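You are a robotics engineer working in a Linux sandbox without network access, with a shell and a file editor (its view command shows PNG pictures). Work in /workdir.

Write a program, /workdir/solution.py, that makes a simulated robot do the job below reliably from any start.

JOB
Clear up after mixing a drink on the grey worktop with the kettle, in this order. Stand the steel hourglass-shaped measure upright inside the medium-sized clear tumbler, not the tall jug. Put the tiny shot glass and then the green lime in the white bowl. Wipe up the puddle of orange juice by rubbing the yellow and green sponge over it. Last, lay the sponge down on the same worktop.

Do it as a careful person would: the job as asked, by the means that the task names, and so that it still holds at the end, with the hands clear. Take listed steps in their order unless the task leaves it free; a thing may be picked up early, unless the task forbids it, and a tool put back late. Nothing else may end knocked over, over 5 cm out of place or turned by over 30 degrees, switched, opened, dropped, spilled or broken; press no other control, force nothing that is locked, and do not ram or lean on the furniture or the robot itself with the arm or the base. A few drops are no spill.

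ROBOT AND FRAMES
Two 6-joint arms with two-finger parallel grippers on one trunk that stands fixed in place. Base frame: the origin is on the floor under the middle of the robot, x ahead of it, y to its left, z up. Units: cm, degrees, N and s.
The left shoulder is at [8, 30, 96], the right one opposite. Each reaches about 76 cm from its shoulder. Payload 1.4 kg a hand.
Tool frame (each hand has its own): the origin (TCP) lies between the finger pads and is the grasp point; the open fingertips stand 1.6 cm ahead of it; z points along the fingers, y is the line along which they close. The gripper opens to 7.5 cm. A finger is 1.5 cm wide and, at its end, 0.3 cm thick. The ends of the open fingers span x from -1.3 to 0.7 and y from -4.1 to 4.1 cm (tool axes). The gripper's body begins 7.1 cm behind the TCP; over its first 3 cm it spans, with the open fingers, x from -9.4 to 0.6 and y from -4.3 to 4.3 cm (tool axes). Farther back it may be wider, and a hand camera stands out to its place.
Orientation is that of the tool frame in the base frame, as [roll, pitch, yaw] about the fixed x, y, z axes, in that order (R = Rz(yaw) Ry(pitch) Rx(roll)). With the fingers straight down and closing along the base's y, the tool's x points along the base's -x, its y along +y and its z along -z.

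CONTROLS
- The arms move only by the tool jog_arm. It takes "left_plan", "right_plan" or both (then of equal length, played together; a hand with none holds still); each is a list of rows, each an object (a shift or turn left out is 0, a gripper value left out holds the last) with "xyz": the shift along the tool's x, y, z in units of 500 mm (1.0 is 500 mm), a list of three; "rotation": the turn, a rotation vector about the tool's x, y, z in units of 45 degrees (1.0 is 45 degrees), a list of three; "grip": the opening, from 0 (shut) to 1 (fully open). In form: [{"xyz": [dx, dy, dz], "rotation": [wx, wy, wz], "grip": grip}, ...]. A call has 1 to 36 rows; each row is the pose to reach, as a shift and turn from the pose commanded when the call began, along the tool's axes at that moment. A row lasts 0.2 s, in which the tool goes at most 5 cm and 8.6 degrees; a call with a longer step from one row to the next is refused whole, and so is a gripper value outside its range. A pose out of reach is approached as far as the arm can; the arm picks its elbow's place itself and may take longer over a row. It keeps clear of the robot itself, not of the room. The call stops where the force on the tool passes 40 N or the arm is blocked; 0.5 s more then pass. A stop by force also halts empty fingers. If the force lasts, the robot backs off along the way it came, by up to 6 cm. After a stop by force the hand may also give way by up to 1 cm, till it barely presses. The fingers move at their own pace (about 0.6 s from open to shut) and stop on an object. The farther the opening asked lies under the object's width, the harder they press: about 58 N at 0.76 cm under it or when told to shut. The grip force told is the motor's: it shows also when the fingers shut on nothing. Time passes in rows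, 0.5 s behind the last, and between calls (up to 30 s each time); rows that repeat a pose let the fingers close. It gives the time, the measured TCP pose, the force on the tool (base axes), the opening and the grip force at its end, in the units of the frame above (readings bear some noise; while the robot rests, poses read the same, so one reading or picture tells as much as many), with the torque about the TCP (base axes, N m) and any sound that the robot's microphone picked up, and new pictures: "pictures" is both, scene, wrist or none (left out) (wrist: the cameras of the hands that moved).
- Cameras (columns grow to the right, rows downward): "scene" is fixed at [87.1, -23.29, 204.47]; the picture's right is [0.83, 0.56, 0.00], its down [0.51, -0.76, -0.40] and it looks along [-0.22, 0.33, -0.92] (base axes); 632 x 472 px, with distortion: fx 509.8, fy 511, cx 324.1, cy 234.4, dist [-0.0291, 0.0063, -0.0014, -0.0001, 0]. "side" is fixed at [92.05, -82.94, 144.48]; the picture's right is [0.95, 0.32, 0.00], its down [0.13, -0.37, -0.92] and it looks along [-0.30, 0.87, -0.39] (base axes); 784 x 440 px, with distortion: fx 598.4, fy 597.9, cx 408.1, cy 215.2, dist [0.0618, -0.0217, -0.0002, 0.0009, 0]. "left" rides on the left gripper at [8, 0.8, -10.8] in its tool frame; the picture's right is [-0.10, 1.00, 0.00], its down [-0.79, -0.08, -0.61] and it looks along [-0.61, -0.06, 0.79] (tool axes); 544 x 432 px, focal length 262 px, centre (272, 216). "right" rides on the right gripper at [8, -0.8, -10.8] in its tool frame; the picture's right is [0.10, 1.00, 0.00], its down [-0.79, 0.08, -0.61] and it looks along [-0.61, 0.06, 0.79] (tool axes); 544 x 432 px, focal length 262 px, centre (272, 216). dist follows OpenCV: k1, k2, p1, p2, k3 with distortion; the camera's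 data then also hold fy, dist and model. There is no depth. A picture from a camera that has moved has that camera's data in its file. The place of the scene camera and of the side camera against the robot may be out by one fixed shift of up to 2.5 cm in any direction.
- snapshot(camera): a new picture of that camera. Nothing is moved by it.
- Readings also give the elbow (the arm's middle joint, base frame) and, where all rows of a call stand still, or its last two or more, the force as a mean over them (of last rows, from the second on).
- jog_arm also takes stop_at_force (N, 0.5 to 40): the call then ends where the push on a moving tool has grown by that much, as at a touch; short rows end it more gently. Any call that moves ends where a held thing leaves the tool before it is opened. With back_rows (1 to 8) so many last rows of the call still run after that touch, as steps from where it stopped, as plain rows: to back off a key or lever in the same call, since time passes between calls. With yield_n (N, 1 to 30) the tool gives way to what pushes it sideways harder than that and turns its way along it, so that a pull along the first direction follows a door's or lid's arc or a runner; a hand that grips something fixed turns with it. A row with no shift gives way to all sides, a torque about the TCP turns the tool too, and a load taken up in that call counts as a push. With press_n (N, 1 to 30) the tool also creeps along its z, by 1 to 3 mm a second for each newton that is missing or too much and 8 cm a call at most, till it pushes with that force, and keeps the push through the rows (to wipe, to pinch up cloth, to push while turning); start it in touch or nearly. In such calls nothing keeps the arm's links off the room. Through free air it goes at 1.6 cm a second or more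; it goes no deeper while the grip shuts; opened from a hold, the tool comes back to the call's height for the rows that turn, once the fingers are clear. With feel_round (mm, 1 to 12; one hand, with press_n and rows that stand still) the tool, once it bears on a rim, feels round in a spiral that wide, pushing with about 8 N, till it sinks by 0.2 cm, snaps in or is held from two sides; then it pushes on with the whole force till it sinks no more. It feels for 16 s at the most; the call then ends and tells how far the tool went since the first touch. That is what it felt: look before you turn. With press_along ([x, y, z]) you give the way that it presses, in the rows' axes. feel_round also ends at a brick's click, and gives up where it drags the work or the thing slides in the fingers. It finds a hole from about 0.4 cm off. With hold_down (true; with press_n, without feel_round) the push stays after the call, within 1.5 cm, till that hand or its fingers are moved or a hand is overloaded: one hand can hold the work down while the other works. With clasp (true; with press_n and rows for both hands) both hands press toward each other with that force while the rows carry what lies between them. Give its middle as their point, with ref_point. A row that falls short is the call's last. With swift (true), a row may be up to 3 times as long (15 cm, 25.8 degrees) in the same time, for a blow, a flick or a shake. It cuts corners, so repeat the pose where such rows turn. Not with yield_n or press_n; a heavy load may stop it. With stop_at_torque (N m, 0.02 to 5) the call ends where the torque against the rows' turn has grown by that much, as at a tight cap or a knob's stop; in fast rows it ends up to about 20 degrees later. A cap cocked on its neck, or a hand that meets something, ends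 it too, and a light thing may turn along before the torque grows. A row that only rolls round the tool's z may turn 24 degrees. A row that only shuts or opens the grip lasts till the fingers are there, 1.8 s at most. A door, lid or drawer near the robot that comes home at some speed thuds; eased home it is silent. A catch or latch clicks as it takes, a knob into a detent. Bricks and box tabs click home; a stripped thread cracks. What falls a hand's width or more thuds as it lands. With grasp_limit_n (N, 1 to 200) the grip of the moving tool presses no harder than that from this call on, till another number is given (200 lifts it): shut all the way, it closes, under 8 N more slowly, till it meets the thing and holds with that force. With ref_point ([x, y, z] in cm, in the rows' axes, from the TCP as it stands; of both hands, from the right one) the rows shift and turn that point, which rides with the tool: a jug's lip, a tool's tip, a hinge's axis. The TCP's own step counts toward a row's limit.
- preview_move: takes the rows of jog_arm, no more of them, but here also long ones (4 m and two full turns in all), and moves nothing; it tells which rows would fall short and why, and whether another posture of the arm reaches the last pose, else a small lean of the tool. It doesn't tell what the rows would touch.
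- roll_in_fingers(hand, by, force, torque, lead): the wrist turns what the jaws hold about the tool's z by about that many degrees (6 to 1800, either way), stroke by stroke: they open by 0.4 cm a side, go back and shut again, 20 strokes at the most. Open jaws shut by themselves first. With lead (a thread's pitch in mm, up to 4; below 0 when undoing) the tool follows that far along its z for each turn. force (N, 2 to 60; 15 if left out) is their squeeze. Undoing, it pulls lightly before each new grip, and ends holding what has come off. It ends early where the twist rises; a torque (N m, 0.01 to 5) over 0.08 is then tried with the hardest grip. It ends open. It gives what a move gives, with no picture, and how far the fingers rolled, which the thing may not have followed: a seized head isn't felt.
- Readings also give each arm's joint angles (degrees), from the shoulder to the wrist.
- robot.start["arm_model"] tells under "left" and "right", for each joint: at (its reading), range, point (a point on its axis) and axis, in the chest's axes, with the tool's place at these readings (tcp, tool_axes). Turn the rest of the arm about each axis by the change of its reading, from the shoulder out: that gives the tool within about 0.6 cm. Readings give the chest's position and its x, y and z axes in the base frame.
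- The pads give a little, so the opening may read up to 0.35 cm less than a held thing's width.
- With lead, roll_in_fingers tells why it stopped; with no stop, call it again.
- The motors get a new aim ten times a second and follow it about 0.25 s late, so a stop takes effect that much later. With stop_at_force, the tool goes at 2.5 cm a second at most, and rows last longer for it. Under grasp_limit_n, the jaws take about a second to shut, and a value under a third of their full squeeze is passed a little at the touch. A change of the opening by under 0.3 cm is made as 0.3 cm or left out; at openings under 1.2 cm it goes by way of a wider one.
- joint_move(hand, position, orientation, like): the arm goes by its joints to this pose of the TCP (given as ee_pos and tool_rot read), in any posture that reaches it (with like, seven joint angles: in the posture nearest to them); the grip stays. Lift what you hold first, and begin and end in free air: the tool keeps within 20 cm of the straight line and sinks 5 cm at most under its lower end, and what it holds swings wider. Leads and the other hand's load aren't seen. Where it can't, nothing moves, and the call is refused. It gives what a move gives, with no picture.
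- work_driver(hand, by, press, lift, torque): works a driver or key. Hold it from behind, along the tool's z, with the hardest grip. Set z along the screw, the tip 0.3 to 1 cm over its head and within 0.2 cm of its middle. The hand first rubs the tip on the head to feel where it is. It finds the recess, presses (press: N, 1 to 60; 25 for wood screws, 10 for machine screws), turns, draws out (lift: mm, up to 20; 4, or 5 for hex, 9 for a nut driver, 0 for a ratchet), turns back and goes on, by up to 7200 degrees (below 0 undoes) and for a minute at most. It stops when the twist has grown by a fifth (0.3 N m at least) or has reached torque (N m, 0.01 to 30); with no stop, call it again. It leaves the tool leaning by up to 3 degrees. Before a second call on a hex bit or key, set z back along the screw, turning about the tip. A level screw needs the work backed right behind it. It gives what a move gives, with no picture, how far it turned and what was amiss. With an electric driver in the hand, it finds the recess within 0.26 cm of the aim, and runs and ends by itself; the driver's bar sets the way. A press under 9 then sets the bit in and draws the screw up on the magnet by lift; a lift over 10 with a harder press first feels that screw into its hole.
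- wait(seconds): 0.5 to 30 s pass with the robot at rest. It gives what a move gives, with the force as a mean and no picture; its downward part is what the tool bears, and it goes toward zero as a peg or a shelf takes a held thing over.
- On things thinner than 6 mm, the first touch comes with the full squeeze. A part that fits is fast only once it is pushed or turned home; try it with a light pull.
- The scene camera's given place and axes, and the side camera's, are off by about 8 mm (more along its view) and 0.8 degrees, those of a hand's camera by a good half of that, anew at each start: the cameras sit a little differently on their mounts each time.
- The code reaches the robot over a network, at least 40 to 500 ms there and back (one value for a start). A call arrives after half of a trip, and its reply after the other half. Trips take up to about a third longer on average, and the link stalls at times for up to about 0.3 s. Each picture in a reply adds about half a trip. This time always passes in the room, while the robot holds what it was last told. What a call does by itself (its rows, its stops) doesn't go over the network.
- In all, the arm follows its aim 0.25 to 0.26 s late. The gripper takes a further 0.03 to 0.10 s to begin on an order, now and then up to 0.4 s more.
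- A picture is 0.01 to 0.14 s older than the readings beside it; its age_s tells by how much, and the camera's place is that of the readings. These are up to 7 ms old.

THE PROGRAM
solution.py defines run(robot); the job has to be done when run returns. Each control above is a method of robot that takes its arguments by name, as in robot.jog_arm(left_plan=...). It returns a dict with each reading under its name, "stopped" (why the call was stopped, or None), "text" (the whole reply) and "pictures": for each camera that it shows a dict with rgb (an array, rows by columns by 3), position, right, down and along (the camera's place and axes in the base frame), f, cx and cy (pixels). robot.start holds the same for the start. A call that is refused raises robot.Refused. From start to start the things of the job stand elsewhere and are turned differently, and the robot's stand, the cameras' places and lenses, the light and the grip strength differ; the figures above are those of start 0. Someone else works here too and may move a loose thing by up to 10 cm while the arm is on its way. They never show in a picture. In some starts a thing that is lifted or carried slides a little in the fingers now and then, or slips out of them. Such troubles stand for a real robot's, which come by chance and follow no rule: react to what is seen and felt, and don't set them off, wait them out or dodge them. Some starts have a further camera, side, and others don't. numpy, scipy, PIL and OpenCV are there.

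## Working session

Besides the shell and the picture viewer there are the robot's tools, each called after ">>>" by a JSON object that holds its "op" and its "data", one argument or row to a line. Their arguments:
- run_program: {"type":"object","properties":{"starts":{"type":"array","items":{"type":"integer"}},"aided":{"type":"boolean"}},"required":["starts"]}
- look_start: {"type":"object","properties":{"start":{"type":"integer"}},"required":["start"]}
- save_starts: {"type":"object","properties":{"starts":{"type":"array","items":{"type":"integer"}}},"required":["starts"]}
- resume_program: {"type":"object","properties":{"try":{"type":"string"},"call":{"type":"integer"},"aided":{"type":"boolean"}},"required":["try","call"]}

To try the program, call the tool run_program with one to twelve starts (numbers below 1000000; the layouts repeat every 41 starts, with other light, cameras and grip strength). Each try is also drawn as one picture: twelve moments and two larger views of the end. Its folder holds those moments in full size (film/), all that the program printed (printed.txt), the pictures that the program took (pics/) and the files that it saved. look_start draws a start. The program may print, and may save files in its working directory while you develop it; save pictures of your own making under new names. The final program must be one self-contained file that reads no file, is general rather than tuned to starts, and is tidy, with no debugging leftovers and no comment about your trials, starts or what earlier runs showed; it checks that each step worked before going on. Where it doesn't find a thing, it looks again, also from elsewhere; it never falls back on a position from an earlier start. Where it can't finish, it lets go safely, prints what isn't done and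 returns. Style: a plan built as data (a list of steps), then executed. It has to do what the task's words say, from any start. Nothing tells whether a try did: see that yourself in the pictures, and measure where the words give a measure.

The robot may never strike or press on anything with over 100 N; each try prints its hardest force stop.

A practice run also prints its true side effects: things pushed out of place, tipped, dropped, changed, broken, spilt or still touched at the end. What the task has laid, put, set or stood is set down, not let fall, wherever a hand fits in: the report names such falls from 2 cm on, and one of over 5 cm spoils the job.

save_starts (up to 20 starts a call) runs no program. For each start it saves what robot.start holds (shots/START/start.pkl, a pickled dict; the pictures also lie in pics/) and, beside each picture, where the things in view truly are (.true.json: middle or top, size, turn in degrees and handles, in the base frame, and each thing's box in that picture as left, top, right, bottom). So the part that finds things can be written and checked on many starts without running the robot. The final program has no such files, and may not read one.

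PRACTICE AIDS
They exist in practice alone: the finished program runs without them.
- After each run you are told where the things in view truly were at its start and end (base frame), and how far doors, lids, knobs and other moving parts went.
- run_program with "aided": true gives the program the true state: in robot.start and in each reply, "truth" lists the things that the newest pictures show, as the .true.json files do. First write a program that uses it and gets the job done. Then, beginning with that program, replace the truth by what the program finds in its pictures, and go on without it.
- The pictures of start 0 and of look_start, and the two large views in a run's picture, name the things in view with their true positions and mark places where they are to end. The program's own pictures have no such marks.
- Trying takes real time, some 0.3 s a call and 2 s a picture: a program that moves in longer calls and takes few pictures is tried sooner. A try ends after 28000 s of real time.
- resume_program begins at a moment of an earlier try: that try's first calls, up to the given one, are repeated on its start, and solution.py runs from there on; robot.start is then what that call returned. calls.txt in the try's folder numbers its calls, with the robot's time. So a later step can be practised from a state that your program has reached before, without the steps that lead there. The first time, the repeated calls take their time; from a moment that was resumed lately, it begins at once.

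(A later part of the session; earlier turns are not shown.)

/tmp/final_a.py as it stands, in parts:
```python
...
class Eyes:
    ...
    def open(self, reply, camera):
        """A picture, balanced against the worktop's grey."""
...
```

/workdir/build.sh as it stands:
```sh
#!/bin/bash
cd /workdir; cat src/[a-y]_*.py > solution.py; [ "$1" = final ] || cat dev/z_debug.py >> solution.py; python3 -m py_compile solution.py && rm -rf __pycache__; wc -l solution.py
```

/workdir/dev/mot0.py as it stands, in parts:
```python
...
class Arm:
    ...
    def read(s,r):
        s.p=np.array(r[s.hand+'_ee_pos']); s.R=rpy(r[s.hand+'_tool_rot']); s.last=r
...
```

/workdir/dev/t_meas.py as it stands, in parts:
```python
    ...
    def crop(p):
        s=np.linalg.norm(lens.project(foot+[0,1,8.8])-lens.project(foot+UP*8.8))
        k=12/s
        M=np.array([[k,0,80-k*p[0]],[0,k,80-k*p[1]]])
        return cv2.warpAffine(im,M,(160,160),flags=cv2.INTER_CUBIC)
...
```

```bash
cd /workdir; d=$(ls -d runs/*_start130 | tail -1); ls $d; grep -v "^ *[0-9]* t[0-9]* [lr] to" $d/log.txt | cut -c1-170 | tail -n +25 | head -150
```

```text
calls.txt
film
film.png
log.txt
ov
pics
printed.txt
rec.pkl
snap.pkl
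solution.py
  #16 scene pud73 spo75 bow65 wor80 sho50 
  #17 left bow87 wor68 mea40 sho27  J[1.9 -3.0 1.3 0.4 -0.0 -0.1]
  #18 scene pud73 lim77 spo75 bow65 wor79 mea56 tum70 sho76 
  #19 left pud71 lim67 spo54 bow62 wor73 mea25 tum72 sho-21  J[1.9 -3.0 1.2 0.4 -0.1 -0.1]
!! TROUBLE the shot glass is not where it was
== recover 
 47 grip  {} gaps 6.76 7.51 0.2 0.1 
== survey
  #20 scene pud73 wor80 lim74 spo75 bow64 mea56 tum79 sho77 
== tour left
  #21 left pud72 wor72 lim69 spo65 bow81 mea17 tum82  J[1.8 -2.9 1.3 0.4 -0.0 -0.1]
  #22 left pud62 wor79 spo70 bow79 mea41 tum79 sho27  J[1.8 -2.9 1.2 0.4 -0.1 -0.1]
== tour right
  #23 right pud74 wor80 lim75 spo70 bow79 mea-14 tum59 sho50  J[2.0 0.4 0.2 -0.3 0.4 -0.2]
  #24 right pud68 wor76 lim73 spo70 bow78 mea1 tum68 sho55  J[2.1 0.3 0.1 -0.3 0.4 -0.1]
  #25 scene TOPPLED shot glass [61.0 17.6 94.0] yaw 0 
== take shot glass 
  #26 scene pud73 spo75 bow63 wor79 sho4 
  #27 left wor78 mea35 sho26  J[1.7 -2.9 1.3 0.3 -0.0 -0.1]
  #28 scene pud73 spo75 bow64 wor80 mea53 tum69 sho77 
  #29 left pud66 lim71 bow84 wor74 mea9 tum63 sho31  J[1.6 -3.0 1.3 0.3 -0.0 -0.1]
  #30 left wor64 mea46 sho27  J[1.6 -2.9 1.3 0.3 -0.0 -0.1]
 71 grip 35 {'grip': 0.0} gaps 4.58 7.51 29.9 0.0 
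  #31 left sho34 wor74 mea33  J[1.6 -2.9 1.2 0.4 0.0 -0.2] held [3.8 -0.0 3.5][-43.0 -0.1 -37.8]
== set_down  
  #32 scene lim72 spo74 bow67 wor79 mea52 tum76  tum>[51.8 19.4 91.0]
  #33 left sho45 bow73 wor72  J[1.6 -2.9 1.3 0.3 0.1 -0.2] held [3.8 -0.0 3.5][-42.7 -0.1 -38.2]
  #34 left sho62 bow78 wor70  J[1.6 -2.9 1.3 0.3 0.1 -0.2] held [3.9 0.0 3.6][-39.0 -0.1 -41.9]
 83 grip  {'grip': 0.72} gaps 5.48 7.51 0.1 0.1 
== survey
  #35 scene pud73 wor79 lim74 spo75 bow62 mea57 tum80 sho83  wor>[35.4 56.1 91.0] lim>[36.8 18.6 91.0] sho>[59.4 -3.1 91.9]
== take lime 
  #36 scene pud72 lim74 spo75 bow62 wor76 mea57 tum81 sho83 
  #37 left pud71 lim66 spo53 bow8 wor19 mea35 tum47 sho69  J[1.7 -3.0 1.2 0.4 -0.1 -0.2]
  #38 left pud66 lim65 spo73 bow87 mea41 tum59 sho51  J[1.7 -3.1 1.1 0.4 -0.1 -0.2]
 93 grip 25 {'grip': 0.0} gaps 4.21 7.51 21.8 0.0 
  #39 left lim56 pud71 spo53 bow87 wor25 mea14 tum85 sho73  J[1.7 -3.1 1.1 0.4 -0.1 -0.2] held [1.8 0.0 1.4][-49.7 -0.3 -28.6]
== set_down  
  #40 scene spo75 bow81 wor79 mea53 tum83 
  #41 left lim57 bow85 sho7  J[1.7 -3.1 1.1 0.4 -0.0 -0.2] held [1.9 0.0 1.5][-49.8 -0.3 -28.4]
  #42 left lim57 bow86 sho25  J[1.8 -3.1 1.1 0.4 0.0 -0.2] held [1.8 -0.0 1.6][-49.9 -0.3 -28.2]
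107 grip  {'grip': 0.74} gaps 5.54 7.51 0.1 0.0 
== survey
  #43 scene pud68 wor80 lim66 spo75 bow54 mea58 tum80 sho74  bow>[60.3 -5.1 91.0] lim>[62.0 -7.1 93.1]
== take sponge 
  #44 scene pud67 lim67 spo73 bow75 wor80 mea57 tum81 sho73 
  #45 right pud63 lim46 spo66 bow74 mea24 tum70 sho12  J[1.8 0.1 -0.1 -0.3 -0.1 -0.1] lim>[62.0 -7.4 92.4]
  #46 right pud62 spo63 bow68 mea14 tum69 sho25  J[1.7 0.0 -0.2 -0.2 -0.1 -0.1]
117 grip 12 {'grip': 0.0} gaps 5.54 4.06 0.1 7.8 
  #47 right pud59 mea14 tum66  J[1.7 -0.1 -0.2 -0.2 -0.2 -0.1] held [1.3 0.0 2.0][-32.7 -0.0 -47.0]
  #48 scene lim67 bow51 wor79 mea56 tum80 sho72 
  #49 right pud67 bow85 sho3  J[2.0 -0.2 -0.4 -0.1 -0.1 -0.1] held [1.3 0.0 2.0][-32.7 -0.0 -47.0]
  #50 right bow86 sho3  J[2.0 -0.2 -0.4 -0.1 -0.1 -0.0] held [1.3 0.0 2.0][-32.7 -0.0 -47.0]
== make_way  
  #51 scene JUICE seen 1.00 wet 0 
== survey
  #52 scene wor80 lim68 bow76 mea57 tum80 sho73 
== set_down  
  #53 scene lim68 bow76 wor80 mea57 tum80 sho74 
  #54 right bow76 mea26 tum71 sho36  J[2.0 -0.2 -0.4 -0.0 -0.1 -0.0] held [1.3 0.0 2.0][-32.7 -0.0 -47.0]
  #55 right bow77 mea23 tum73 sho34  J[2.0 -0.3 -0.3 -0.0 -0.1 0.0] held [1.3 0.0 2.0][-32.7 -0.0 -47.0]
143 grip  {'grip': 1.0} gaps 5.54 7.45 0.1 0.0 
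== survey
  #56 scene wor80 lim68 spo75 bow52 mea57 tum80 sho73  spo>[43.8 -11.0 91.0]
cpu 155.520078427
```

```bash
cd /workdir; ./build.sh final; cmp solution.py /tmp/final_c.py && echo same; python3 - <<'E'
import glob,os,time,re,collections
js=sorted((os.path.getmtime(p+'/pid'),p) for p in glob.glob('/tmp/bash_jobs.*/*') if os.path.exists(p+'/pid'))
print(len(js))
for (a,p),(b,q) in zip(js,js[1:]):
    end=os.path.getmtime(p+'/rc') if os.path.exists(p+'/rc') else a
    if b-end>200:
        out=open(q+'/stdout',errors='ignore').read()
        print(time.strftime('%H:%M',time.gmtime(end)),'gap %.0f min'%((b-end)/60),sorted(set(re.findall(r'(\d\d\d)_start',out)))[-3:])
R=collections.defaultdict(list)
for d in sorted(glob.glob('runs/*_start*')):
    try: L=open(d+'/calls.txt').read().split('\n')[:-1]; R[d[5:8]].append((float(L[-1].split()[1]),len(glob.glob(d+'/pics/*.png'))))
    except Exception as e: pass
for k,v in R.items(): print(k,len(v),'max t',max(x[0] for x in v),'max pics',max(x[1] for x in v),'sum pics',sum(x[1] for x in v))
E
```

```text
1980 solution.py
same
2
01:18 gap 302 min []
003 1 max t 50.9 max pics 29 sum pics 29
004 3 max t 85.7 max pics 44 sum pics 116
005 1 max t 65.3 max pics 13 sum pics 13
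006 1 max t 221.8 max pics 53 sum pics 53
007 4 max t 292.0 max pics 69 sum pics 172
008 1 max t 214.8 max pics 2 sum pics 2
009 1 max t 207.9 max pics 8 sum pics 8
010 1 max t 226.7 max pics 2 sum pics 2
011 2 max t 264.4 max pics 55 sum pics 108
012 1 max t 181.7 max pics 45 sum pics 45
013 2 max t 313.5 max pics 47 sum pics 93
014 12 max t 667.1 max pics 102 sum pics 593
015 12 max t 385.7 max pics 69 sum pics 579
016 3 max t 13.0 max pics 10 sum pics 30
017 3 max t 5.7 max pics 4 sum pics 12
018 12 max t 322.2 max pics 58 sum pics 586
019 12 max t 338.3 max pics 54 sum pics 582
020 12 max t 362.3 max pics 69 sum pics 561
021 3 max t 10.6 max pics 10 sum pics 30
022 1 max t 119.0 max pics 9 sum pics 9
023 3 max t 336.2 max pics 54 sum pics 155
024 6 max t 569.4 max pics 88 sum pics 382
025 6 max t 520.4 max pics 86 sum pics 366
026 12 max t 368.7 max pics 69 sum pics 592
027 12 max t 359.5 max pics 58 sum pics 593
028 12 max t 474.9 max pics 71 sum pics 604
029 6 max t 514.0 max pics 82 sum pics 423
030 12 max t 326.1 max pics 54 sum pics 579
031 12 max t 319.7 max pics 54 sum pics 579
032 11 max t 916.0 max pics 105 sum pics 594
033 1 max t 409.0 max pics 58 sum pics 58
```

```bash
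cd /workdir; find /tmp /workdir -xdev -type f -newermt '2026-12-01' -not -path '*/bash_jobs*' -printf '%TY-%Tm-%Td %TH:%TM %p\n' 2>/dev/null | sort | tail -70 | cut -c6-; for d in runs/02[4-9]_* runs/03[0-3]_*; do [ -f $d/log.txt ] && echo -n "${d#runs/} $(tail -1 $d/log.txt | cut -c1-8); "; done | cut -c1-2500
```

```text
12-26 05:58 /tmp/src_b/c_overhead.py
12-26 05:58 /tmp/src_b/d_world.py
12-26 05:58 /tmp/src_b/e_eyes.py
12-26 05:58 /tmp/src_b/f_planner.py
12-26 05:58 /tmp/src_b/g_arm.py
12-26 05:58 /tmp/src_b/h_job.py
12-26 05:58 /workdir/src/e_eyes.py
12-26 05:58 /workdir/src/h_job.py
12-26 05:59 /workdir/runs/033_start130/solution.py
12-26 06:00 /workdir/runs/033_start130/ov/001_scene.jpg
12-26 06:00 /workdir/runs/033_start130/ov/002_scene.jpg
12-26 06:00 /workdir/runs/033_start130/ov/003_left.jpg
12-26 06:00 /workdir/runs/033_start130/ov/004_left.jpg
12-26 06:01 /workdir/runs/033_start130/ov/005_right.jpg
12-26 06:01 /workdir/runs/033_start130/ov/006_right.jpg
12-26 06:01 /workdir/runs/033_start130/ov/007_scene.jpg
12-26 06:01 /workdir/runs/033_start130/ov/008_scene.jpg
12-26 06:01 /workdir/runs/033_start130/ov/009_left.jpg
12-26 06:01 /workdir/runs/033_start130/ov/010_left.jpg
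12-26 06:02 /workdir/runs/033_start130/ov/011_left.jpg
12-26 06:02 /workdir/runs/033_start130/ov/012_scene.jpg
12-26 06:02 /workdir/runs/033_start130/ov/013_left.jpg
12-26 06:02 /workdir/runs/033_start130/ov/014_left.jpg
12-26 06:03 /workdir/runs/033_start130/ov/015_scene.jpg
12-26 06:05 /workdir/runs/033_start130/ov/016_scene.jpg
12-26 06:05 /workdir/runs/033_start130/ov/017_left.jpg
12-26 06:06 /workdir/runs/033_start130/ov/018_scene.jpg
12-26 06:06 /workdir/runs/033_start130/ov/019_left.jpg
12-26 06:06 /workdir/runs/033_start130/ov/020_scene.jpg
12-26 06:06 /workdir/runs/033_start130/ov/021_left.jpg
12-26 06:06 /workdir/runs/033_start130/ov/022_left.jpg
12-26 06:06 /workdir/runs/033_start130/printed.txt
12-26 06:07 /workdir/runs/033_start130/ov/023_right.jpg
12-26 06:07 /workdir/runs/033_start130/ov/024_right.jpg
12-26 06:07 /workdir/runs/033_start130/ov/025_scene.jpg
12-26 06:07 /workdir/runs/033_start130/ov/026_scene.jpg
12-26 06:07 /workdir/runs/033_start130/ov/027_left.jpg
12-26 06:07 /workdir/runs/033_start130/ov/028_scene.jpg
12-26 06:07 /workdir/runs/033_start130/ov/029_left.jpg
12-26 06:08 /workdir/runs/033_start130/ov/030_left.jpg
12-26 06:08 /workdir/runs/033_start130/ov/031_left.jpg
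12-26 06:09 /workdir/runs/033_start130/ov/032_scene.jpg
12-26 06:09 /workdir/runs/033_start130/ov/033_left.jpg
12-26 06:09 /workdir/runs/033_start130/ov/034_left.jpg
12-26 06:10 /workdir/runs/033_start130/ov/035_scene.jpg
12-26 06:10 /workdir/runs/033_start130/ov/036_scene.jpg
12-26 06:10 /workdir/runs/033_start130/ov/037_left.jpg
12-26 06:10 /workdir/runs/033_start130/ov/038_left.jpg
12-26 06:11 /workdir/runs/033_start130/ov/039_left.jpg
12-26 06:11 /workdir/runs/033_start130/ov/040_scene.jpg
12-26 06:11 /workdir/runs/033_start130/ov/041_left.jpg
12-26 06:12 /workdir/runs/033_start130/ov/042_left.jpg
12-26 06:13 /workdir/runs/033_start130/ov/043_scene.jpg
12-26 06:13 /workdir/runs/033_start130/ov/044_scene.jpg
12-26 06:13 /workdir/runs/033_start130/ov/045_right.jpg
12-26 06:13 /workdir/runs/033_start130/ov/046_right.jpg
12-26 06:14 /workdir/runs/033_start130/ov/047_right.jpg
12-26 06:14 /workdir/runs/033_start130/ov/048_scene.jpg
12-26 06:15 /workdir/runs/033_start130/ov/049_right.jpg
12-26 06:15 /workdir/runs/033_start130/ov/050_right.jpg
12-26 06:17 /workdir/runs/033_start130/ov/051_scene.jpg
12-26 06:17 /workdir/runs/033_start130/ov/052_scene.jpg
12-26 06:18 /workdir/runs/033_start130/ov/053_scene.jpg
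12-26 06:18 /workdir/runs/033_start130/ov/054_right.jpg
12-26 06:18 /workdir/runs/033_start130/ov/055_right.jpg
12-26 06:19 /workdir/runs/033_start130/log.txt
12-26 06:19 /workdir/runs/033_start130/ov/056_scene.jpg
12-26 06:19 /workdir/runs/033_start130/rec.pkl
12-26 06:19 /workdir/runs/033_start130/snap.pkl
12-26 06:20 /workdir/solution.py
024_start128 cpu 191.; 024_start14 cpu 97.1; 024_start27 cpu 80.7; 024_start30 cpu 68.8; 024_start49 cpu 78.5; 024_start53 cpu 58.4; 025_start14 cpu 182.; 025_start27 cpu 78.6; 025_start43 cpu 58.6; 025_start45 cpu 30.2; 025_start49 cpu 61.8; 025_start53 cpu 61.3; 026_start52 cpu 65.7; 026_start54 cpu 37.9; 026_start55 cpu 65.4; 026_start56 cpu 48.7; 026_start58 cpu 45.9; 026_start59 cpu 50.5; 026_start60 cpu 48.8; 026_start61 cpu 43.0; 026_start63 cpu 49.4; 026_start64 cpu 74.3; 026_start65 cpu 50.2; 026_start66 cpu 43.8; 027_start61 cpu 33.9; 027_start63 cpu 43.5; 027_start66 cpu 53.6; 027_start67 cpu 37.6; 027_start68 cpu 45.0; 027_start69 cpu 51.3; 027_start70 cpu 64.5; 027_start71 cpu 53.9; 027_start72 cpu 39.9; 027_start74 cpu 46.7; 027_start75 cpu 46.0; 027_start77 cpu 74.7; 028_start78 cpu 53.0; 028_start79 cpu 55.6; 028_start80 cpu 54.6; 028_start82 cpu 141.; 028_start83 cpu 47.4; 028_start84 cpu 38.4; 028_start85 cpu 49.7; 028_start86 cpu 67.1; 028_start90 cpu 57.4; 028_start92 cpu 81.6; 028_start93 cpu 61.9; 028_start94 cpu 46.8; 029_start13 cpu 119.; 029_start17 cpu 108.; 029_start2 cpu 68.3; 029_start23 cpu 105.; 029_start5 cpu 116.; 029_start9 cpu 118.; 030_start100 cpu 46.5; 030_start101 cpu 44.3; 030_start102 cpu 34.7; 030_start104 cpu 42.7; 030_start105 cpu 61.0; 030_start106 cpu 46.8; 030_start107 cpu 45.7; 030_start108 cpu 35.7; 030_start95 cpu 34.2; 030_start96 cpu 62.0; 030_start97 cpu 43.9; 030_start99 cpu 38.0;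 031_start109 cpu 38.4; 031_start110 cpu 51.3; 031_start111 cpu 68.4; 031_start112 cpu 56.2; 031_start113 cpu 39.9; 031_start114 cpu 42.7; 031_start115 cpu 52.2; 031_start116 cpu 53.9; 031_start117 cpu 44.8; 031_start118 cpu 60.9; 031_start119 cpu 51.9; 031_start120 cpu 49.7; 033_start130 cpu 155.; 
```

```bash
cd /workdir; for d in runs/030_* runs/031_* runs/032_*; do echo "${d#runs/} $(find $d -type f -newermt '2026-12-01' -printf '%TH:%TM\n' | sort | sed -n '1p;$p' | tr '\n' ' ')"; done | paste - - -; nproc; uptime; ps aux --sort=-%cpu | head -5 | cut -c1-150
```

```text
030_start100 03:58 04:18 	030_start101 03:55 04:15 	030_start102 03:56 04:15 
030_start104 03:56 04:16 	030_start105 03:56 04:18 	030_start106 03:56 04:18 
030_start107 03:58 04:16 	030_start108 03:55 04:14 	030_start95 03:58 04:16 
030_start96 03:55 04:17 	030_start97 03:55 04:15 	030_start99 03:58 04:18 
031_start109 04:35 04:56 	031_start110 04:34 04:54 	031_start111 04:34 04:56 
031_start112 04:33 04:54 	031_start113 04:36 04:56 	031_start114 04:33 04:53 
031_start115 04:34 04:58 	031_start116 04:36 04:58 	031_start117 04:36 04:55 
031_start118 04:33 04:54 	031_start119 04:34 04:54 	031_start120 04:33 04:54 
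032_start121 05:06 05:06 	032_start124 05:07 05:07 	032_start125 05:04 05:11 
032_start126 05:06 05:06 	032_start127 05:03 05:03 	032_start129 05:05 05:05 
032_start130 05:05 05:54 	032_start131 05:05 05:05 	032_start40 05:04 05:04 
032_start62 05:06 05:06 	032_start81 05:04 05:04 	
2
 06:21:14 up 22:43,  0 users,  load average: 0.51, 0.16, 0.15
USER       PID %CPU %MEM    VSZ   RSS TTY      STAT START   TIME COMMAND
agent    14452 25.0  0.1   7112  4208 ?        R    06:21   0:00 ps aux --sort=-%cpu
root     13460  0.6  0.0      0     0 ?        I    05:03   0:31 [kdamond.0]
agent    14271  0.6  0.0   5796  2860 ?        S    06:21   0:00 bash /dev/fd/3
```

>>> {"op": "run_program", "data": {
  "starts": [133,134,135,136,137,138,139,140,141,142,143]
}}

```text
start 133: the program ran to its end; ended at 359 s after 126 calls; force stops 0; side effects: none; picture: runs/034_start133/film.png
truly, at the start (base frame, cm): spirit measure middle [39.3, 17.6, 95.4], turned 160.0 degrees; tumbler top [54.5, 16.0, 92.5], turned -164.0 degrees; shot glass middle [65.5, 6.5, 94.0], turned -169.0 degrees; cereal bowl middle [59.0, -15.0, 94.4], turned 0.0 degrees; lime middle [40.0, 7.4, 93.4]; sponge middle [39.1, -23.7, 92.6]; left wet bar worktop top [65.8, 8.1, 91.0], turned -90.0 degrees; mug middle [48.0, 33.0, 95.7], turned -160.0 degrees; whisky tumbler middle [54.5, 16.0, 95.4], turned -164.0 degrees; kettle switch middle [61.3, 25.3, 94.8], turned to 0.0 degrees (shut 0.0, open 14.0); top wet bar drawer middle [59.5, 13.8, 78.7], slid to 0.0 (shut 0.0, open 47.5); kettle base middle [71.0, 30.8, 92.1], turned -90.0 degrees; kettle middle [71.0, 27.7, 102.4], turned -90.0 degrees
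truly, at the end (base frame, cm): spirit measure middle [55.0, 15.9, 96.9], turned 159.0 degrees; tumbler top [54.5, 16.0, 92.5], turned -164.0 degrees; shot glass middle [57.1, -15.0, 94.8], turned 159.0 degrees; cereal bowl middle [59.0, -15.0, 94.4], turned 0.0 degrees; lime middle [61.7, -15.2, 94.5]; sponge middle [43.9, -20.9, 92.6]; left wet bar worktop top [65.8, 8.1, 91.0], turned -90.0 degrees; mug middle [48.0, 33.0, 95.7], turned -160.0 degrees; whisky tumbler middle [54.5, 16.0, 95.4], turned -164.0 degrees; kettle switch middle [61.3, 25.3, 94.8], turned to 0.0 degrees (shut 0.0, open 14.0); kettle lid middle [71.1, 30.5, 112.5], turned to -0.0 degrees (shut 0.0, open 82.0)
truly, parts that move: kettle switch turns from 0 (shut) to 14 (open) degrees: 0 at the start, 0 to 0 on the way, 0 at the end; top wet bar drawer slides from 0 (shut) to 475 (open) mm: 0 at the start, 0 to 0 on the way, 0 at the end; kettle lid turns from 0 (shut) to 82 (open) degrees: -0 at the start, -0 to -0 on the way, -0 at the end; second wet bar drawer slides from 0 (shut) to 475 (open) mm: 0 at the start, 0 to 0 on the way, 0 at the end

start 134: the program ran to its end; ended at 339 s after 138 calls; force stops 0; side effects: none; picture: runs/034_start134/film.png
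truly, at the start (base frame, cm): spirit measure middle [47.3, 26.7, 95.4], turned -105.0 degrees; tumbler top [65.3, 18.4, 92.5], turned -104.0 degrees; shot glass middle [51.1, 14.4, 94.0], turned 81.0 degrees; cereal bowl middle [59.0, -5.0, 94.4], turned 0.0 degrees; lime middle [37.4, 24.7, 93.4]; sponge middle [42.9, -9.8, 92.6]; left wet bar worktop top [65.8, 18.1, 91.0], turned -90.0 degrees; mug middle [48.0, 43.0, 95.7], turned -160.0 degrees; kettle switch middle [61.3, 35.3, 94.8], turned to 0.0 degrees (shut 0.0, open 14.0); top wet bar drawer middle [59.5, 23.8, 78.7], slid to 0.0 (shut 0.0, open 47.5); second wet bar drawer middle [59.5, 23.8, 64.1], slid to 0.0 (shut 0.0, open 47.5); whisky tumbler middle [65.3, 18.4, 95.4], turned -104.0 degrees; kettle base middle [71.0, 40.8, 92.1], turned -90.0 degrees; kettle middle [71.0, 37.7, 102.4], turned -90.0 degrees
truly, at the end (base frame, cm): spirit measure middle [65.5, 18.2, 96.9], turned -106.0 degrees; tumbler top [65.3, 18.4, 92.5], turned -104.0 degrees; shot glass middle [57.6, -3.7, 94.9], turned 54.0 degrees; cereal bowl middle [59.0, -5.0, 94.4], turned 0.0 degrees; lime middle [61.1, -6.5, 94.4]; sponge middle [44.1, -11.2, 92.6]; left wet bar worktop top [65.8, 18.1, 91.0], turned -90.0 degrees; mug middle [48.0, 43.0, 95.7], turned -160.0 degrees; kettle switch middle [61.3, 35.3, 94.8], turned to 0.0 degrees (shut 0.0, open 14.0); whisky tumbler middle [65.3, 18.4, 95.4], turned -104.0 degrees
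truly, parts that move: kettle switch turns from 0 (shut) to 14 (open) degrees: 0 at the start, 0 to 0 on the way, 0 at the end; top wet bar drawer slides from 0 (shut) to 475 (open) mm: 0 at the start, 0 to 0 on the way, 0 at the end; second wet bar drawer slides from 0 (shut) to 475 (open) mm: 0 at the start, 0 to 0 on the way, 0 at the end; kettle lid turns from 0 (shut) to 82 (open) degrees: -0 at the start, -0 to -0 on the way, -0 at the end
put the shot glass in the bowl: the shot glass is not where it was

start 135: the program ran to its end; ended at 336 s after 126 calls; force stops 0; side effects: none; picture: runs/034_start135/film.png
truly, at the start (base frame, cm): spirit measure middle [46.4, 18.1, 95.4], turned -50.0 degrees; tumbler top [55.7, 19.3, 92.5], turned -94.0 degrees; shot glass middle [62.0, 2.4, 94.0], turned -82.0 degrees; cereal bowl middle [57.9, -14.5, 94.4], turned 79.0 degrees; lime middle [41.3, 8.2, 93.4]; sponge middle [43.0, -21.4, 93.3]; left wet bar worktop top [65.8, 8.1, 91.0], turned -90.0 degrees; mug middle [48.0, 33.0, 95.7], turned -160.0 degrees; whisky tumbler middle [55.7, 19.3, 95.4], turned -94.0 degrees; kettle switch middle [61.3, 25.3, 94.8], turned to 0.0 degrees (shut 0.0, open 14.0); top wet bar drawer middle [59.5, 13.8, 78.7], slid to 0.0 (shut 0.0, open 47.5); kettle base middle [71.0, 30.8, 92.1], turned -90.0 degrees; kettle middle [71.0, 27.7, 102.4], turned -90.0 degrees; second wet bar drawer middle [59.5, 13.8, 64.1], slid to 0.0 (shut 0.0, open 47.5)
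truly, at the end (base frame, cm): spirit measure middle [55.5, 19.3, 96.9], turned -41.0 degrees; tumbler top [55.7, 19.3, 92.5], turned -94.0 degrees; shot glass middle [60.0, -14.3, 94.9], turned -119.0 degrees; cereal bowl middle [57.9, -14.5, 94.4], turned 79.0 degrees; lime middle [55.2, -15.1, 94.6]; sponge middle [43.9, -21.2, 92.6]; left wet bar worktop top [65.8, 8.1, 91.0], turned -90.0 degrees; mug middle [48.0, 33.0, 95.7], turned -160.0 degrees; whisky tumbler middle [55.7, 19.3, 95.4], turned -94.0 degrees; kettle switch middle [61.3, 25.3, 94.8], turned to 0.0 degrees (shut 0.0, open 14.0); kettle lid middle [71.1, 30.5, 112.5], turned to -0.0 degrees (shut 0.0, open 82.0)
truly, parts that move: kettle switch turns from 0 (shut) to 14 (open) degrees: 0 at the start, 0 to 0 on the way, 0 at the end; top wet bar drawer slides from 0 (shut) to 475 (open) mm: 0 at the start, 0 to 0 on the way, 0 at the end; second wet bar drawer slides from 0 (shut) to 475 (open) mm: 0 at the start, 0 to 0 on the way, 0 at the end; kettle lid turns from 0 (shut) to 82 (open) degrees: -0 at the start, -0 to -0 on the way, -0 at the end

start 136: the program ran to its end; ended at 320 s after 123 calls; force stops 0; side effects: none; picture: runs/034_start136/film.png
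truly, at the start (base frame, cm): spirit measure middle [44.8, 13.2, 95.4], turned 153.0 degrees; tumbler top [68.0, 2.0, 92.5], turned -157.0 degrees; shot glass middle [55.0, 4.3, 94.0], turned -5.0 degrees; cereal bowl middle [58.9, -21.1, 94.4], turned -101.0 degrees; lime middle [45.2, 1.1, 93.4]; sponge middle [43.6, -28.6, 92.6]; left wet bar worktop top [65.8, 3.1, 91.0], turned -90.0 degrees; mug middle [48.0, 28.0, 95.7], turned -160.0 degrees; kettle switch middle [61.3, 20.3, 94.8], turned to 0.0 degrees (shut 0.0, open 14.0); top wet bar drawer middle [59.5, 8.8, 78.7], slid to 0.0 (shut 0.0, open 47.5); kettle base middle [71.0, 25.8, 92.1], turned -90.0 degrees; second wet bar drawer middle [59.5, 8.8, 64.1], slid to 0.0 (shut 0.0, open 47.5); kettle middle [71.0, 22.7, 102.4], turned -90.0 degrees; whisky tumbler middle [68.0, 2.0, 95.4], turned -157.0 degrees
truly, at the end (base frame, cm): spirit measure middle [68.3, 2.5, 96.9], turned 143.0 degrees; tumbler top [68.1, 2.2, 92.5], turned -158.0 degrees; shot glass middle [57.1, -20.7, 94.8], turned -32.0 degrees; cereal bowl middle [58.9, -21.1, 94.4], turned -101.0 degrees; lime middle [61.7, -21.6, 94.8]; sponge middle [44.2, -26.0, 92.6]; left wet bar worktop top [65.8, 3.1, 91.0], turned -90.0 degrees; mug middle [48.0, 28.0, 95.7], turned -160.0 degrees; kettle switch middle [61.3, 20.3, 94.8], turned to 0.0 degrees (shut 0.0, open 14.0); kettle lid middle [71.1, 25.5, 112.5], turned to -0.0 degrees (shut 0.0, open 82.0)
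truly, parts that move: kettle switch turns from 0 (shut) to 14 (open) degrees: 0 at the start, 0 to 0 on the way, 0 at the end; top wet bar drawer slides from 0 (shut) to 475 (open) mm: 0 at the start, 0 to 0 on the way, 0 at the end; second wet bar drawer slides from 0 (shut) to 475 (open) mm: 0 at the start, 0 to 0 on the way, 0 at the end; kettle lid turns from 0 (shut) to 82 (open) degrees: -0 at the start, -0 to -0 on the way, -0 at the end

start 137: the program ran to its end; ended at 345 s after 127 calls; force stops 0; side effects: none; picture: runs/034_start137/film.png
truly, at the start (base frame, cm): spirit measure middle [42.9, 28.4, 95.4], turned -26.0 degrees; tumbler top [57.3, 26.1, 92.5], turned -178.0 degrees; shot glass middle [55.8, 14.6, 94.0], turned -2.0 degrees; cereal bowl middle [57.6, -4.0, 94.4], turned 0.0 degrees; lime middle [38.9, 15.5, 93.4]; sponge middle [43.1, -8.3, 92.6]; left wet bar worktop top [65.8, 18.1, 91.0], turned -90.0 degrees; mug middle [48.0, 43.0, 95.7], turned -160.0 degrees; whisky tumbler middle [57.3, 26.1, 95.4], turned -178.0 degrees; kettle switch middle [61.3, 35.3, 94.8], turned to 0.0 degrees (shut 0.0, open 14.0); top wet bar drawer middle [59.5, 23.8, 78.7], slid to 0.0 (shut 0.0, open 47.5); second wet bar drawer middle [59.5, 23.8, 64.1], slid to 0.0 (shut 0.0, open 47.5); kettle base middle [71.0, 40.8, 92.1], turned -90.0 degrees; kettle middle [71.0, 37.7, 102.4], turned -90.0 degrees
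truly, at the end (base frame, cm): spirit measure middle [57.5, 26.2, 96.9], turned -25.0 degrees; tumbler top [57.3, 26.1, 92.5], turned -178.0 degrees; shot glass middle [56.2, -2.7, 94.9], turned -24.0 degrees; cereal bowl middle [57.6, -4.0, 94.4], turned 0.0 degrees; lime middle [59.7, -5.7, 94.5]; sponge middle [44.0, -11.2, 92.6]; left wet bar worktop top [65.8, 18.1, 91.0], turned -90.0 degrees; mug middle [48.0, 43.0, 95.7], turned -160.0 degrees; whisky tumbler middle [57.3, 26.1, 95.4], turned -178.0 degrees; kettle switch middle [61.3, 35.3, 94.8], turned to 0.0 degrees (shut 0.0, open 14.0)
truly, parts that move: kettle switch turns from 0 (shut) to 14 (open) degrees: 0 at the start, 0 to 0 on the way, 0 at the end; top wet bar drawer slides from 0 (shut) to 475 (open) mm: 0 at the start, 0 to 0 on the way, 0 at the end; second wet bar drawer slides from 0 (shut) to 475 (open) mm: 0 at the start, 0 to 0 on the way, 0 at the end; kettle lid turns from 0 (shut) to 82 (open) degrees: -0 at the start, -0 to -0 on the way, -0 at the end

start 138: the program ran to its end; ended at 318 s after 126 calls; force stops 0; side effects: none; picture: runs/034_start138/film.png
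truly, at the start (base frame, cm): spirit measure middle [46.7, 18.3, 95.4], turned 8.0 degrees; tumbler top [58.2, 10.1, 92.5], turned 111.0 degrees; shot glass middle [55.9, 0.4, 94.0], turned -72.0 degrees; cereal bowl middle [59.0, -15.0, 94.4], turned 0.0 degrees; lime middle [44.5, 8.3, 93.4]; sponge middle [42.1, -26.9, 92.6]; left wet bar worktop top [65.8, 8.1, 91.0], turned -90.0 degrees; mug middle [48.0, 33.0, 95.7], turned -160.0 degrees; kettle switch middle [61.3, 25.3, 94.8], turned to 0.0 degrees (shut 0.0, open 14.0); whisky tumbler middle [58.2, 10.1, 95.4], turned 111.0 degrees; top wet bar drawer middle [59.5, 13.8, 78.7], slid to 0.0 (shut 0.0, open 47.5); second wet bar drawer middle [59.5, 13.8, 64.1], slid to 0.0 (shut 0.0, open 47.5); kettle base middle [71.0, 30.8, 92.1], turned -90.0 degrees; kettle middle [71.0, 27.7, 102.4], turned -90.0 degrees
truly, at the end (base frame, cm): spirit measure middle [58.3, 10.0, 96.9], turned 8.0 degrees; tumbler top [58.2, 10.1, 92.5], turned 111.0 degrees; shot glass middle [57.3, -14.9, 94.9], turned -91.0 degrees; cereal bowl middle [59.2, -15.1, 94.4], turned 2.0 degrees; lime middle [61.9, -16.1, 94.7]; sponge middle [44.2, -20.7, 92.6]; left wet bar worktop top [65.8, 8.1, 91.0], turned -90.0 degrees; mug middle [48.0, 33.0, 95.7], turned -160.0 degrees; kettle switch middle [61.3, 25.3, 94.8], turned to 0.0 degrees (shut 0.0, open 14.0); whisky tumbler middle [58.2, 10.1, 95.4], turned 111.0 degrees; kettle lid middle [71.1, 30.5, 112.5], turned to -0.0 degrees (shut 0.0, open 82.0)
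truly, parts that move: kettle switch turns from 0 (shut) to 14 (open) degrees: 0 at the start, 0 to 0 on the way, 0 at the end; top wet bar drawer slides from 0 (shut) to 475 (open) mm: 0 at the start, 0 to 0 on the way, 0 at the end; second wet bar drawer slides from 0 (shut) to 475 (open) mm: 0 at the start, 0 to 0 on the way, 0 at the end; kettle lid turns from 0 (shut) to 82 (open) degrees: -0 at the start, -0 to -0 on the way, -0 at the end

start 139: the program ran to its end; ended at 345 s after 141 calls; force stops 0; side effects: lime was let fall 2 cm into its place; picture: runs/034_start139/film.png
truly, at the start (base frame, cm): spirit measure middle [53.7, 32.7, 95.4], turned -33.0 degrees; tumbler top [78.7, 20.1, 92.5], turned -88.0 degrees; shot glass middle [60.1, 20.1, 94.0], turned 110.0 degrees; cereal bowl middle [68.0, -6.3, 94.4], turned 106.0 degrees; lime middle [47.8, 11.9, 93.4]; sponge middle [48.9, -15.6, 92.6]; left wet bar worktop top [75.8, 18.1, 91.0], turned -90.0 degrees; mug middle [58.0, 43.0, 95.7], turned -160.0 degrees
truly, at the end (base frame, cm): spirit measure middle [79.3, 20.2, 96.9], turned -51.0 degrees; tumbler top [78.7, 20.1, 92.5], turned -87.0 degrees; shot glass middle [69.7, -7.0, 95.0], turned 85.0 degrees; cereal bowl middle [67.7, -6.2, 94.4], turned 110.0 degrees; lime middle [65.2, -6.4, 94.5]; sponge middle [54.0, -10.9, 92.6]; left wet bar worktop top [75.8, 18.1, 91.0], turned -90.0 degrees; mug middle [58.0, 43.0, 95.7], turned -160.0 degrees
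truly, parts that move: kettle switch turns from 0 (shut) to 14 (open) degrees: 0 at the start, 0 to 0 on the way, 0 at the end; top wet bar drawer slides from 0 (shut) to 475 (open) mm: 0 at the start, 0 to 0 on the way, 0 at the end; kettle lid turns from 0 (shut) to 82 (open) degrees: -0 at the start, -0 to -0 on the way, -0 at the end; second wet bar drawer slides from 0 (shut) to 475 (open) mm: 0 at the start, 0 to 0 on the way, 0 at the end
put the shot glass in the bowl: the shot glass is not where it was

start 140: the program ran to its end; ended at 287 s after 122 calls; force stops 0; side effects: none; picture: runs/034_start140/film.png
truly, at the start (base frame, cm): spirit measure middle [53.5, -0.3, 95.4], turned 2.0 degrees; tumbler top [62.8, 4.6, 92.5], turned 137.0 degrees; shot glass middle [54.5, -7.2, 94.0], turned -5.0 degrees; cereal bowl middle [59.0, -20.0, 94.4], turned 0.0 degrees; lime middle [45.1, -0.5, 93.4]; sponge middle [42.3, -31.1, 92.6]; left wet bar worktop top [65.8, 3.1, 91.0], turned -90.0 degrees; mug middle [48.0, 28.0, 95.7], turned -160.0 degrees; kettle switch middle [61.3, 20.3, 94.8], turned to 0.0 degrees (shut 0.0, open 14.0); top wet bar drawer middle [59.5, 8.8, 78.7], slid to 0.0 (shut 0.0, open 47.5); whisky tumbler middle [62.8, 4.6, 95.4], turned 137.0 degrees; second wet bar drawer middle [59.5, 8.8, 64.1], slid to 0.0 (shut 0.0, open 47.5); kettle base middle [71.0, 25.8, 92.1], turned -90.0 degrees; kettle middle [71.0, 22.7, 102.4], turned -90.0 degrees
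truly, at the end (base frame, cm): spirit measure middle [63.2, 4.6, 96.9], turned 11.0 degrees; tumbler top [62.8, 4.6, 92.5], turned 137.0 degrees; shot glass middle [57.1, -20.1, 94.9], turned -23.0 degrees; cereal bowl middle [59.0, -20.0, 94.4], turned 0.0 degrees; lime middle [61.8, -20.2, 94.6]; sponge middle [43.8, -25.9, 92.6]; left wet bar worktop top [65.8, 3.1, 91.0], turned -90.0 degrees; mug middle [48.0, 28.0, 95.7], turned -160.0 degrees; kettle switch middle [61.3, 20.3, 94.8], turned to 0.0 degrees (shut 0.0, open 14.0); kettle lid middle [71.1, 25.5, 112.5], turned to -0.0 degrees (shut 0.0, open 82.0)
truly, parts that move: kettle switch turns from 0 (shut) to 14 (open) degrees: 0 at the start, 0 to 0 on the way, 0 at the end; top wet bar drawer slides from 0 (shut) to 475 (open) mm: 0 at the start, 0 to 0 on the way, 0 at the end; second wet bar drawer slides from 0 (shut) to 475 (open) mm: 0 at the start, 0 to 0 on the way, 0 at the end; kettle lid turns from 0 (shut) to 82 (open) degrees: -0 at the start, -0 to -0 on the way, -0 at the end

start 141: the program ran to its end; ended at 344 s after 129 calls; force stops 0; side effects: none; picture: runs/034_start141/film.png
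truly, at the start (base frame, cm): spirit measure middle [55.9, 23.5, 95.4], turned 1.0 degrees; tumbler top [64.8, 9.9, 92.5], turned -24.0 degrees; shot glass middle [65.8, -0.7, 94.0], turned 50.0 degrees; cereal bowl middle [69.0, -15.0, 94.4], turned 0.0 degrees; lime middle [50.0, 6.8, 93.4]; sponge middle [54.5, -17.0, 92.6]; left wet bar worktop top [75.8, 8.1, 91.0], turned -90.0 degrees; mug middle [58.0, 33.0, 95.7], turned -160.0 degrees; kettle switch middle [71.3, 25.3, 94.8], turned to 0.0 degrees (shut 0.0, open 14.0); whisky tumbler middle [64.8, 9.9, 95.4], turned -24.0 degrees; top wet bar drawer middle [69.5, 13.8, 78.7], slid to 0.0 (shut 0.0, open 47.5); kettle base middle [81.0, 30.8, 92.1], turned -90.0 degrees; second wet bar drawer middle [69.5, 13.8, 64.1], slid to 0.0 (shut 0.0, open 47.5); kettle middle [81.0, 27.7, 102.4], turned -90.0 degrees
truly, at the end (base frame, cm): spirit measure middle [64.6, 9.8, 96.9], turned -36.0 degrees; tumbler top [64.8, 9.9, 92.5], turned -24.0 degrees; shot glass middle [67.5, -16.1, 94.9], turned 46.0 degrees; cereal bowl middle [69.0, -14.9, 94.4], turned -1.0 degrees; lime middle [71.2, -13.3, 94.5]; sponge middle [54.0, -21.2, 92.6]; left wet bar worktop top [75.8, 8.1, 91.0], turned -90.0 degrees; mug middle [58.0, 33.0, 95.7], turned -160.0 degrees
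truly, parts that move: kettle switch turns from 0 (shut) to 14 (open) degrees: 0 at the start, 0 to 0 on the way, 0 at the end; top wet bar drawer slides from 0 (shut) to 475 (open) mm: 0 at the start, 0 to 0 on the way, 0 at the end; second wet bar drawer slides from 0 (shut) to 475 (open) mm: 0 at the start, 0 to 0 on the way, 0 at the end; kettle lid turns from 0 (shut) to 82 (open) degrees: -0 at the start, -0 to -0 on the way, -0 at the end

start 142: the program ran to its end; ended at 321 s after 127 calls; force stops 0; side effects: none; picture: runs/034_start142/film.png
truly, at the start (base frame, cm): spirit measure middle [39.0, 23.0, 95.4], turned -103.0 degrees; tumbler top [67.5, 4.6, 92.5], turned -177.0 degrees; shot glass middle [56.9, 7.2, 94.0], turned -31.0 degrees; cereal bowl middle [59.0, -15.0, 94.4], turned 0.0 degrees; lime middle [43.2, 3.6, 93.4]; sponge middle [40.8, -19.4, 92.6]; left wet bar worktop top [65.8, 8.1, 91.0], turned -90.0 degrees; mug middle [48.0, 33.0, 95.7], turned -160.0 degrees; kettle switch middle [61.3, 25.3, 94.8], turned to 0.0 degrees (shut 0.0, open 14.0); top wet bar drawer middle [59.5, 13.8, 78.7], slid to 0.0 (shut 0.0, open 47.5); kettle base middle [71.0, 30.8, 92.1], turned -90.0 degrees; kettle middle [71.0, 27.7, 102.4], turned -90.0 degrees
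truly, at the end (base frame, cm): spirit measure middle [67.6, 4.7, 96.9], turned -121.0 degrees; tumbler top [67.5, 4.6, 92.5], turned -177.0 degrees; shot glass middle [57.9, -15.1, 94.3], turned -95.0 degrees; cereal bowl middle [59.0, -15.0, 94.4], turned 0.0 degrees; lime middle [62.9, -14.7, 96.8]; sponge middle [44.2, -21.0, 92.6]; left wet bar worktop top [65.8, 8.1, 91.0], turned -90.0 degrees; mug middle [48.0, 33.0, 95.7], turned -160.0 degrees; kettle switch middle [61.3, 25.3, 94.8], turned to 0.0 degrees (shut 0.0, open 14.0); kettle lid middle [71.1, 30.5, 112.5], turned to -0.0 degrees (shut 0.0, open 82.0)
truly, parts that move: kettle switch turns from 0 (shut) to 14 (open) degrees: 0 at the start, 0 to 0 on the way, 0 at the end; top wet bar drawer slides from 0 (shut) to 475 (open) mm: 0 at the start, 0 to 0 on the way, 0 at the end; kettle lid turns from 0 (shut) to 82 (open) degrees: -0 at the start, -0 to -0 on the way, -0 at the end; second wet bar drawer slides from 0 (shut) to 475 (open) mm: 0 at the start, 0 to 0 on the way, 0 at the end

start 143: the program ran to its end; ended at 293 s after 121 calls; force stops 0; side effects: none; picture: runs/034_start143/film.png
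truly, at the start (base frame, cm): spirit measure middle [41.6, 21.9, 95.4], turned 102.0 degrees; tumbler top [57.4, 15.0, 92.5], turned -6.0 degrees; shot glass middle [58.3, 3.7, 94.0], turned -72.0 degrees; cereal bowl middle [57.7, -13.7, 94.4], turned 89.0 degrees; lime middle [47.3, 6.9, 93.4]; sponge middle [40.1, -26.9, 92.6]; left wet bar worktop top [65.8, 8.1, 91.0], turned -90.0 degrees; mug middle [48.0, 33.0, 95.7], turned -160.0 degrees; whisky tumbler middle [57.4, 15.0, 95.4], turned -6.0 degrees; kettle switch middle [61.3, 25.3, 94.8], turned to 0.0 degrees (shut 0.0, open 14.0); top wet bar drawer middle [59.5, 13.8, 78.7], slid to 0.0 (shut 0.0, open 47.5); second wet bar drawer middle [59.5, 13.8, 64.1], slid to 0.0 (shut 0.0, open 47.5); kettle base middle [71.0, 30.8, 92.1], turned -90.0 degrees; kettle middle [71.0, 27.7, 102.4], turned -90.0 degrees
truly, at the end (base frame, cm): spirit measure middle [57.5, 14.7, 96.9], turned 93.0 degrees; tumbler top [57.4, 15.0, 92.5], turned -6.0 degrees; shot glass middle [59.7, -13.7, 94.9], turned -89.0 degrees; cereal bowl middle [57.7, -13.7, 94.4], turned 89.0 degrees; lime middle [55.0, -14.0, 94.5]; sponge middle [43.9, -20.9, 92.6]; left wet bar worktop top [65.8, 8.1, 91.0], turned -90.0 degrees; mug middle [48.0, 33.0, 95.7], turned -160.0 degrees; whisky tumbler middle [57.4, 15.0, 95.4], turned -6.0 degrees; kettle switch middle [61.3, 25.3, 94.8], turned to 0.0 degrees (shut 0.0, open 14.0); kettle lid middle [71.1, 30.5, 112.5], turned to -0.0 degrees (shut 0.0, open 82.0)
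truly, parts that move: kettle switch turns from 0 (shut) to 14 (open) degrees: 0 at the start, 0 to 0 on the way, 0 at the end; top wet bar drawer slides from 0 (shut) to 475 (open) mm: 0 at the start, 0 to 0 on the way, 0 at the end; second wet bar drawer slides from 0 (shut) to 475 (open) mm: 0 at the start, 0 to 0 on the way, 0 at the end; kettle lid turns from 0 (shut) to 82 (open) degrees: -0 at the start, -0 to -0 on the way, -0 at the end
```

```bash
cd /workdir; cmp solution.py /tmp/final_c.py && echo same; python3 - <<'E'
from PIL import Image, ImageDraw
import glob
D=sorted(glob.glob('runs/034_start*'))
im=Image.new('RGB',(4*480,3*360))
for k,d in enumerate(D):
    fs=sorted(glob.glob(d+'/pics/*_scene.png'))
    if not fs: continue
    a=Image.open(fs[-1]).convert('RGB'); w,h=a.size
    a=a.crop((w//2-240,h//2-170,w//2+240,h//2+190))
    ImageDraw.Draw(a).text((4,4),f"{d[9:]} {fs[-1].split('/')[-1]}",fill=(255,255,0))
    im.paste(a,((k%4)*480,(k//4)*360))
im.save('v/ends034.png')
E
```

```text
same
```

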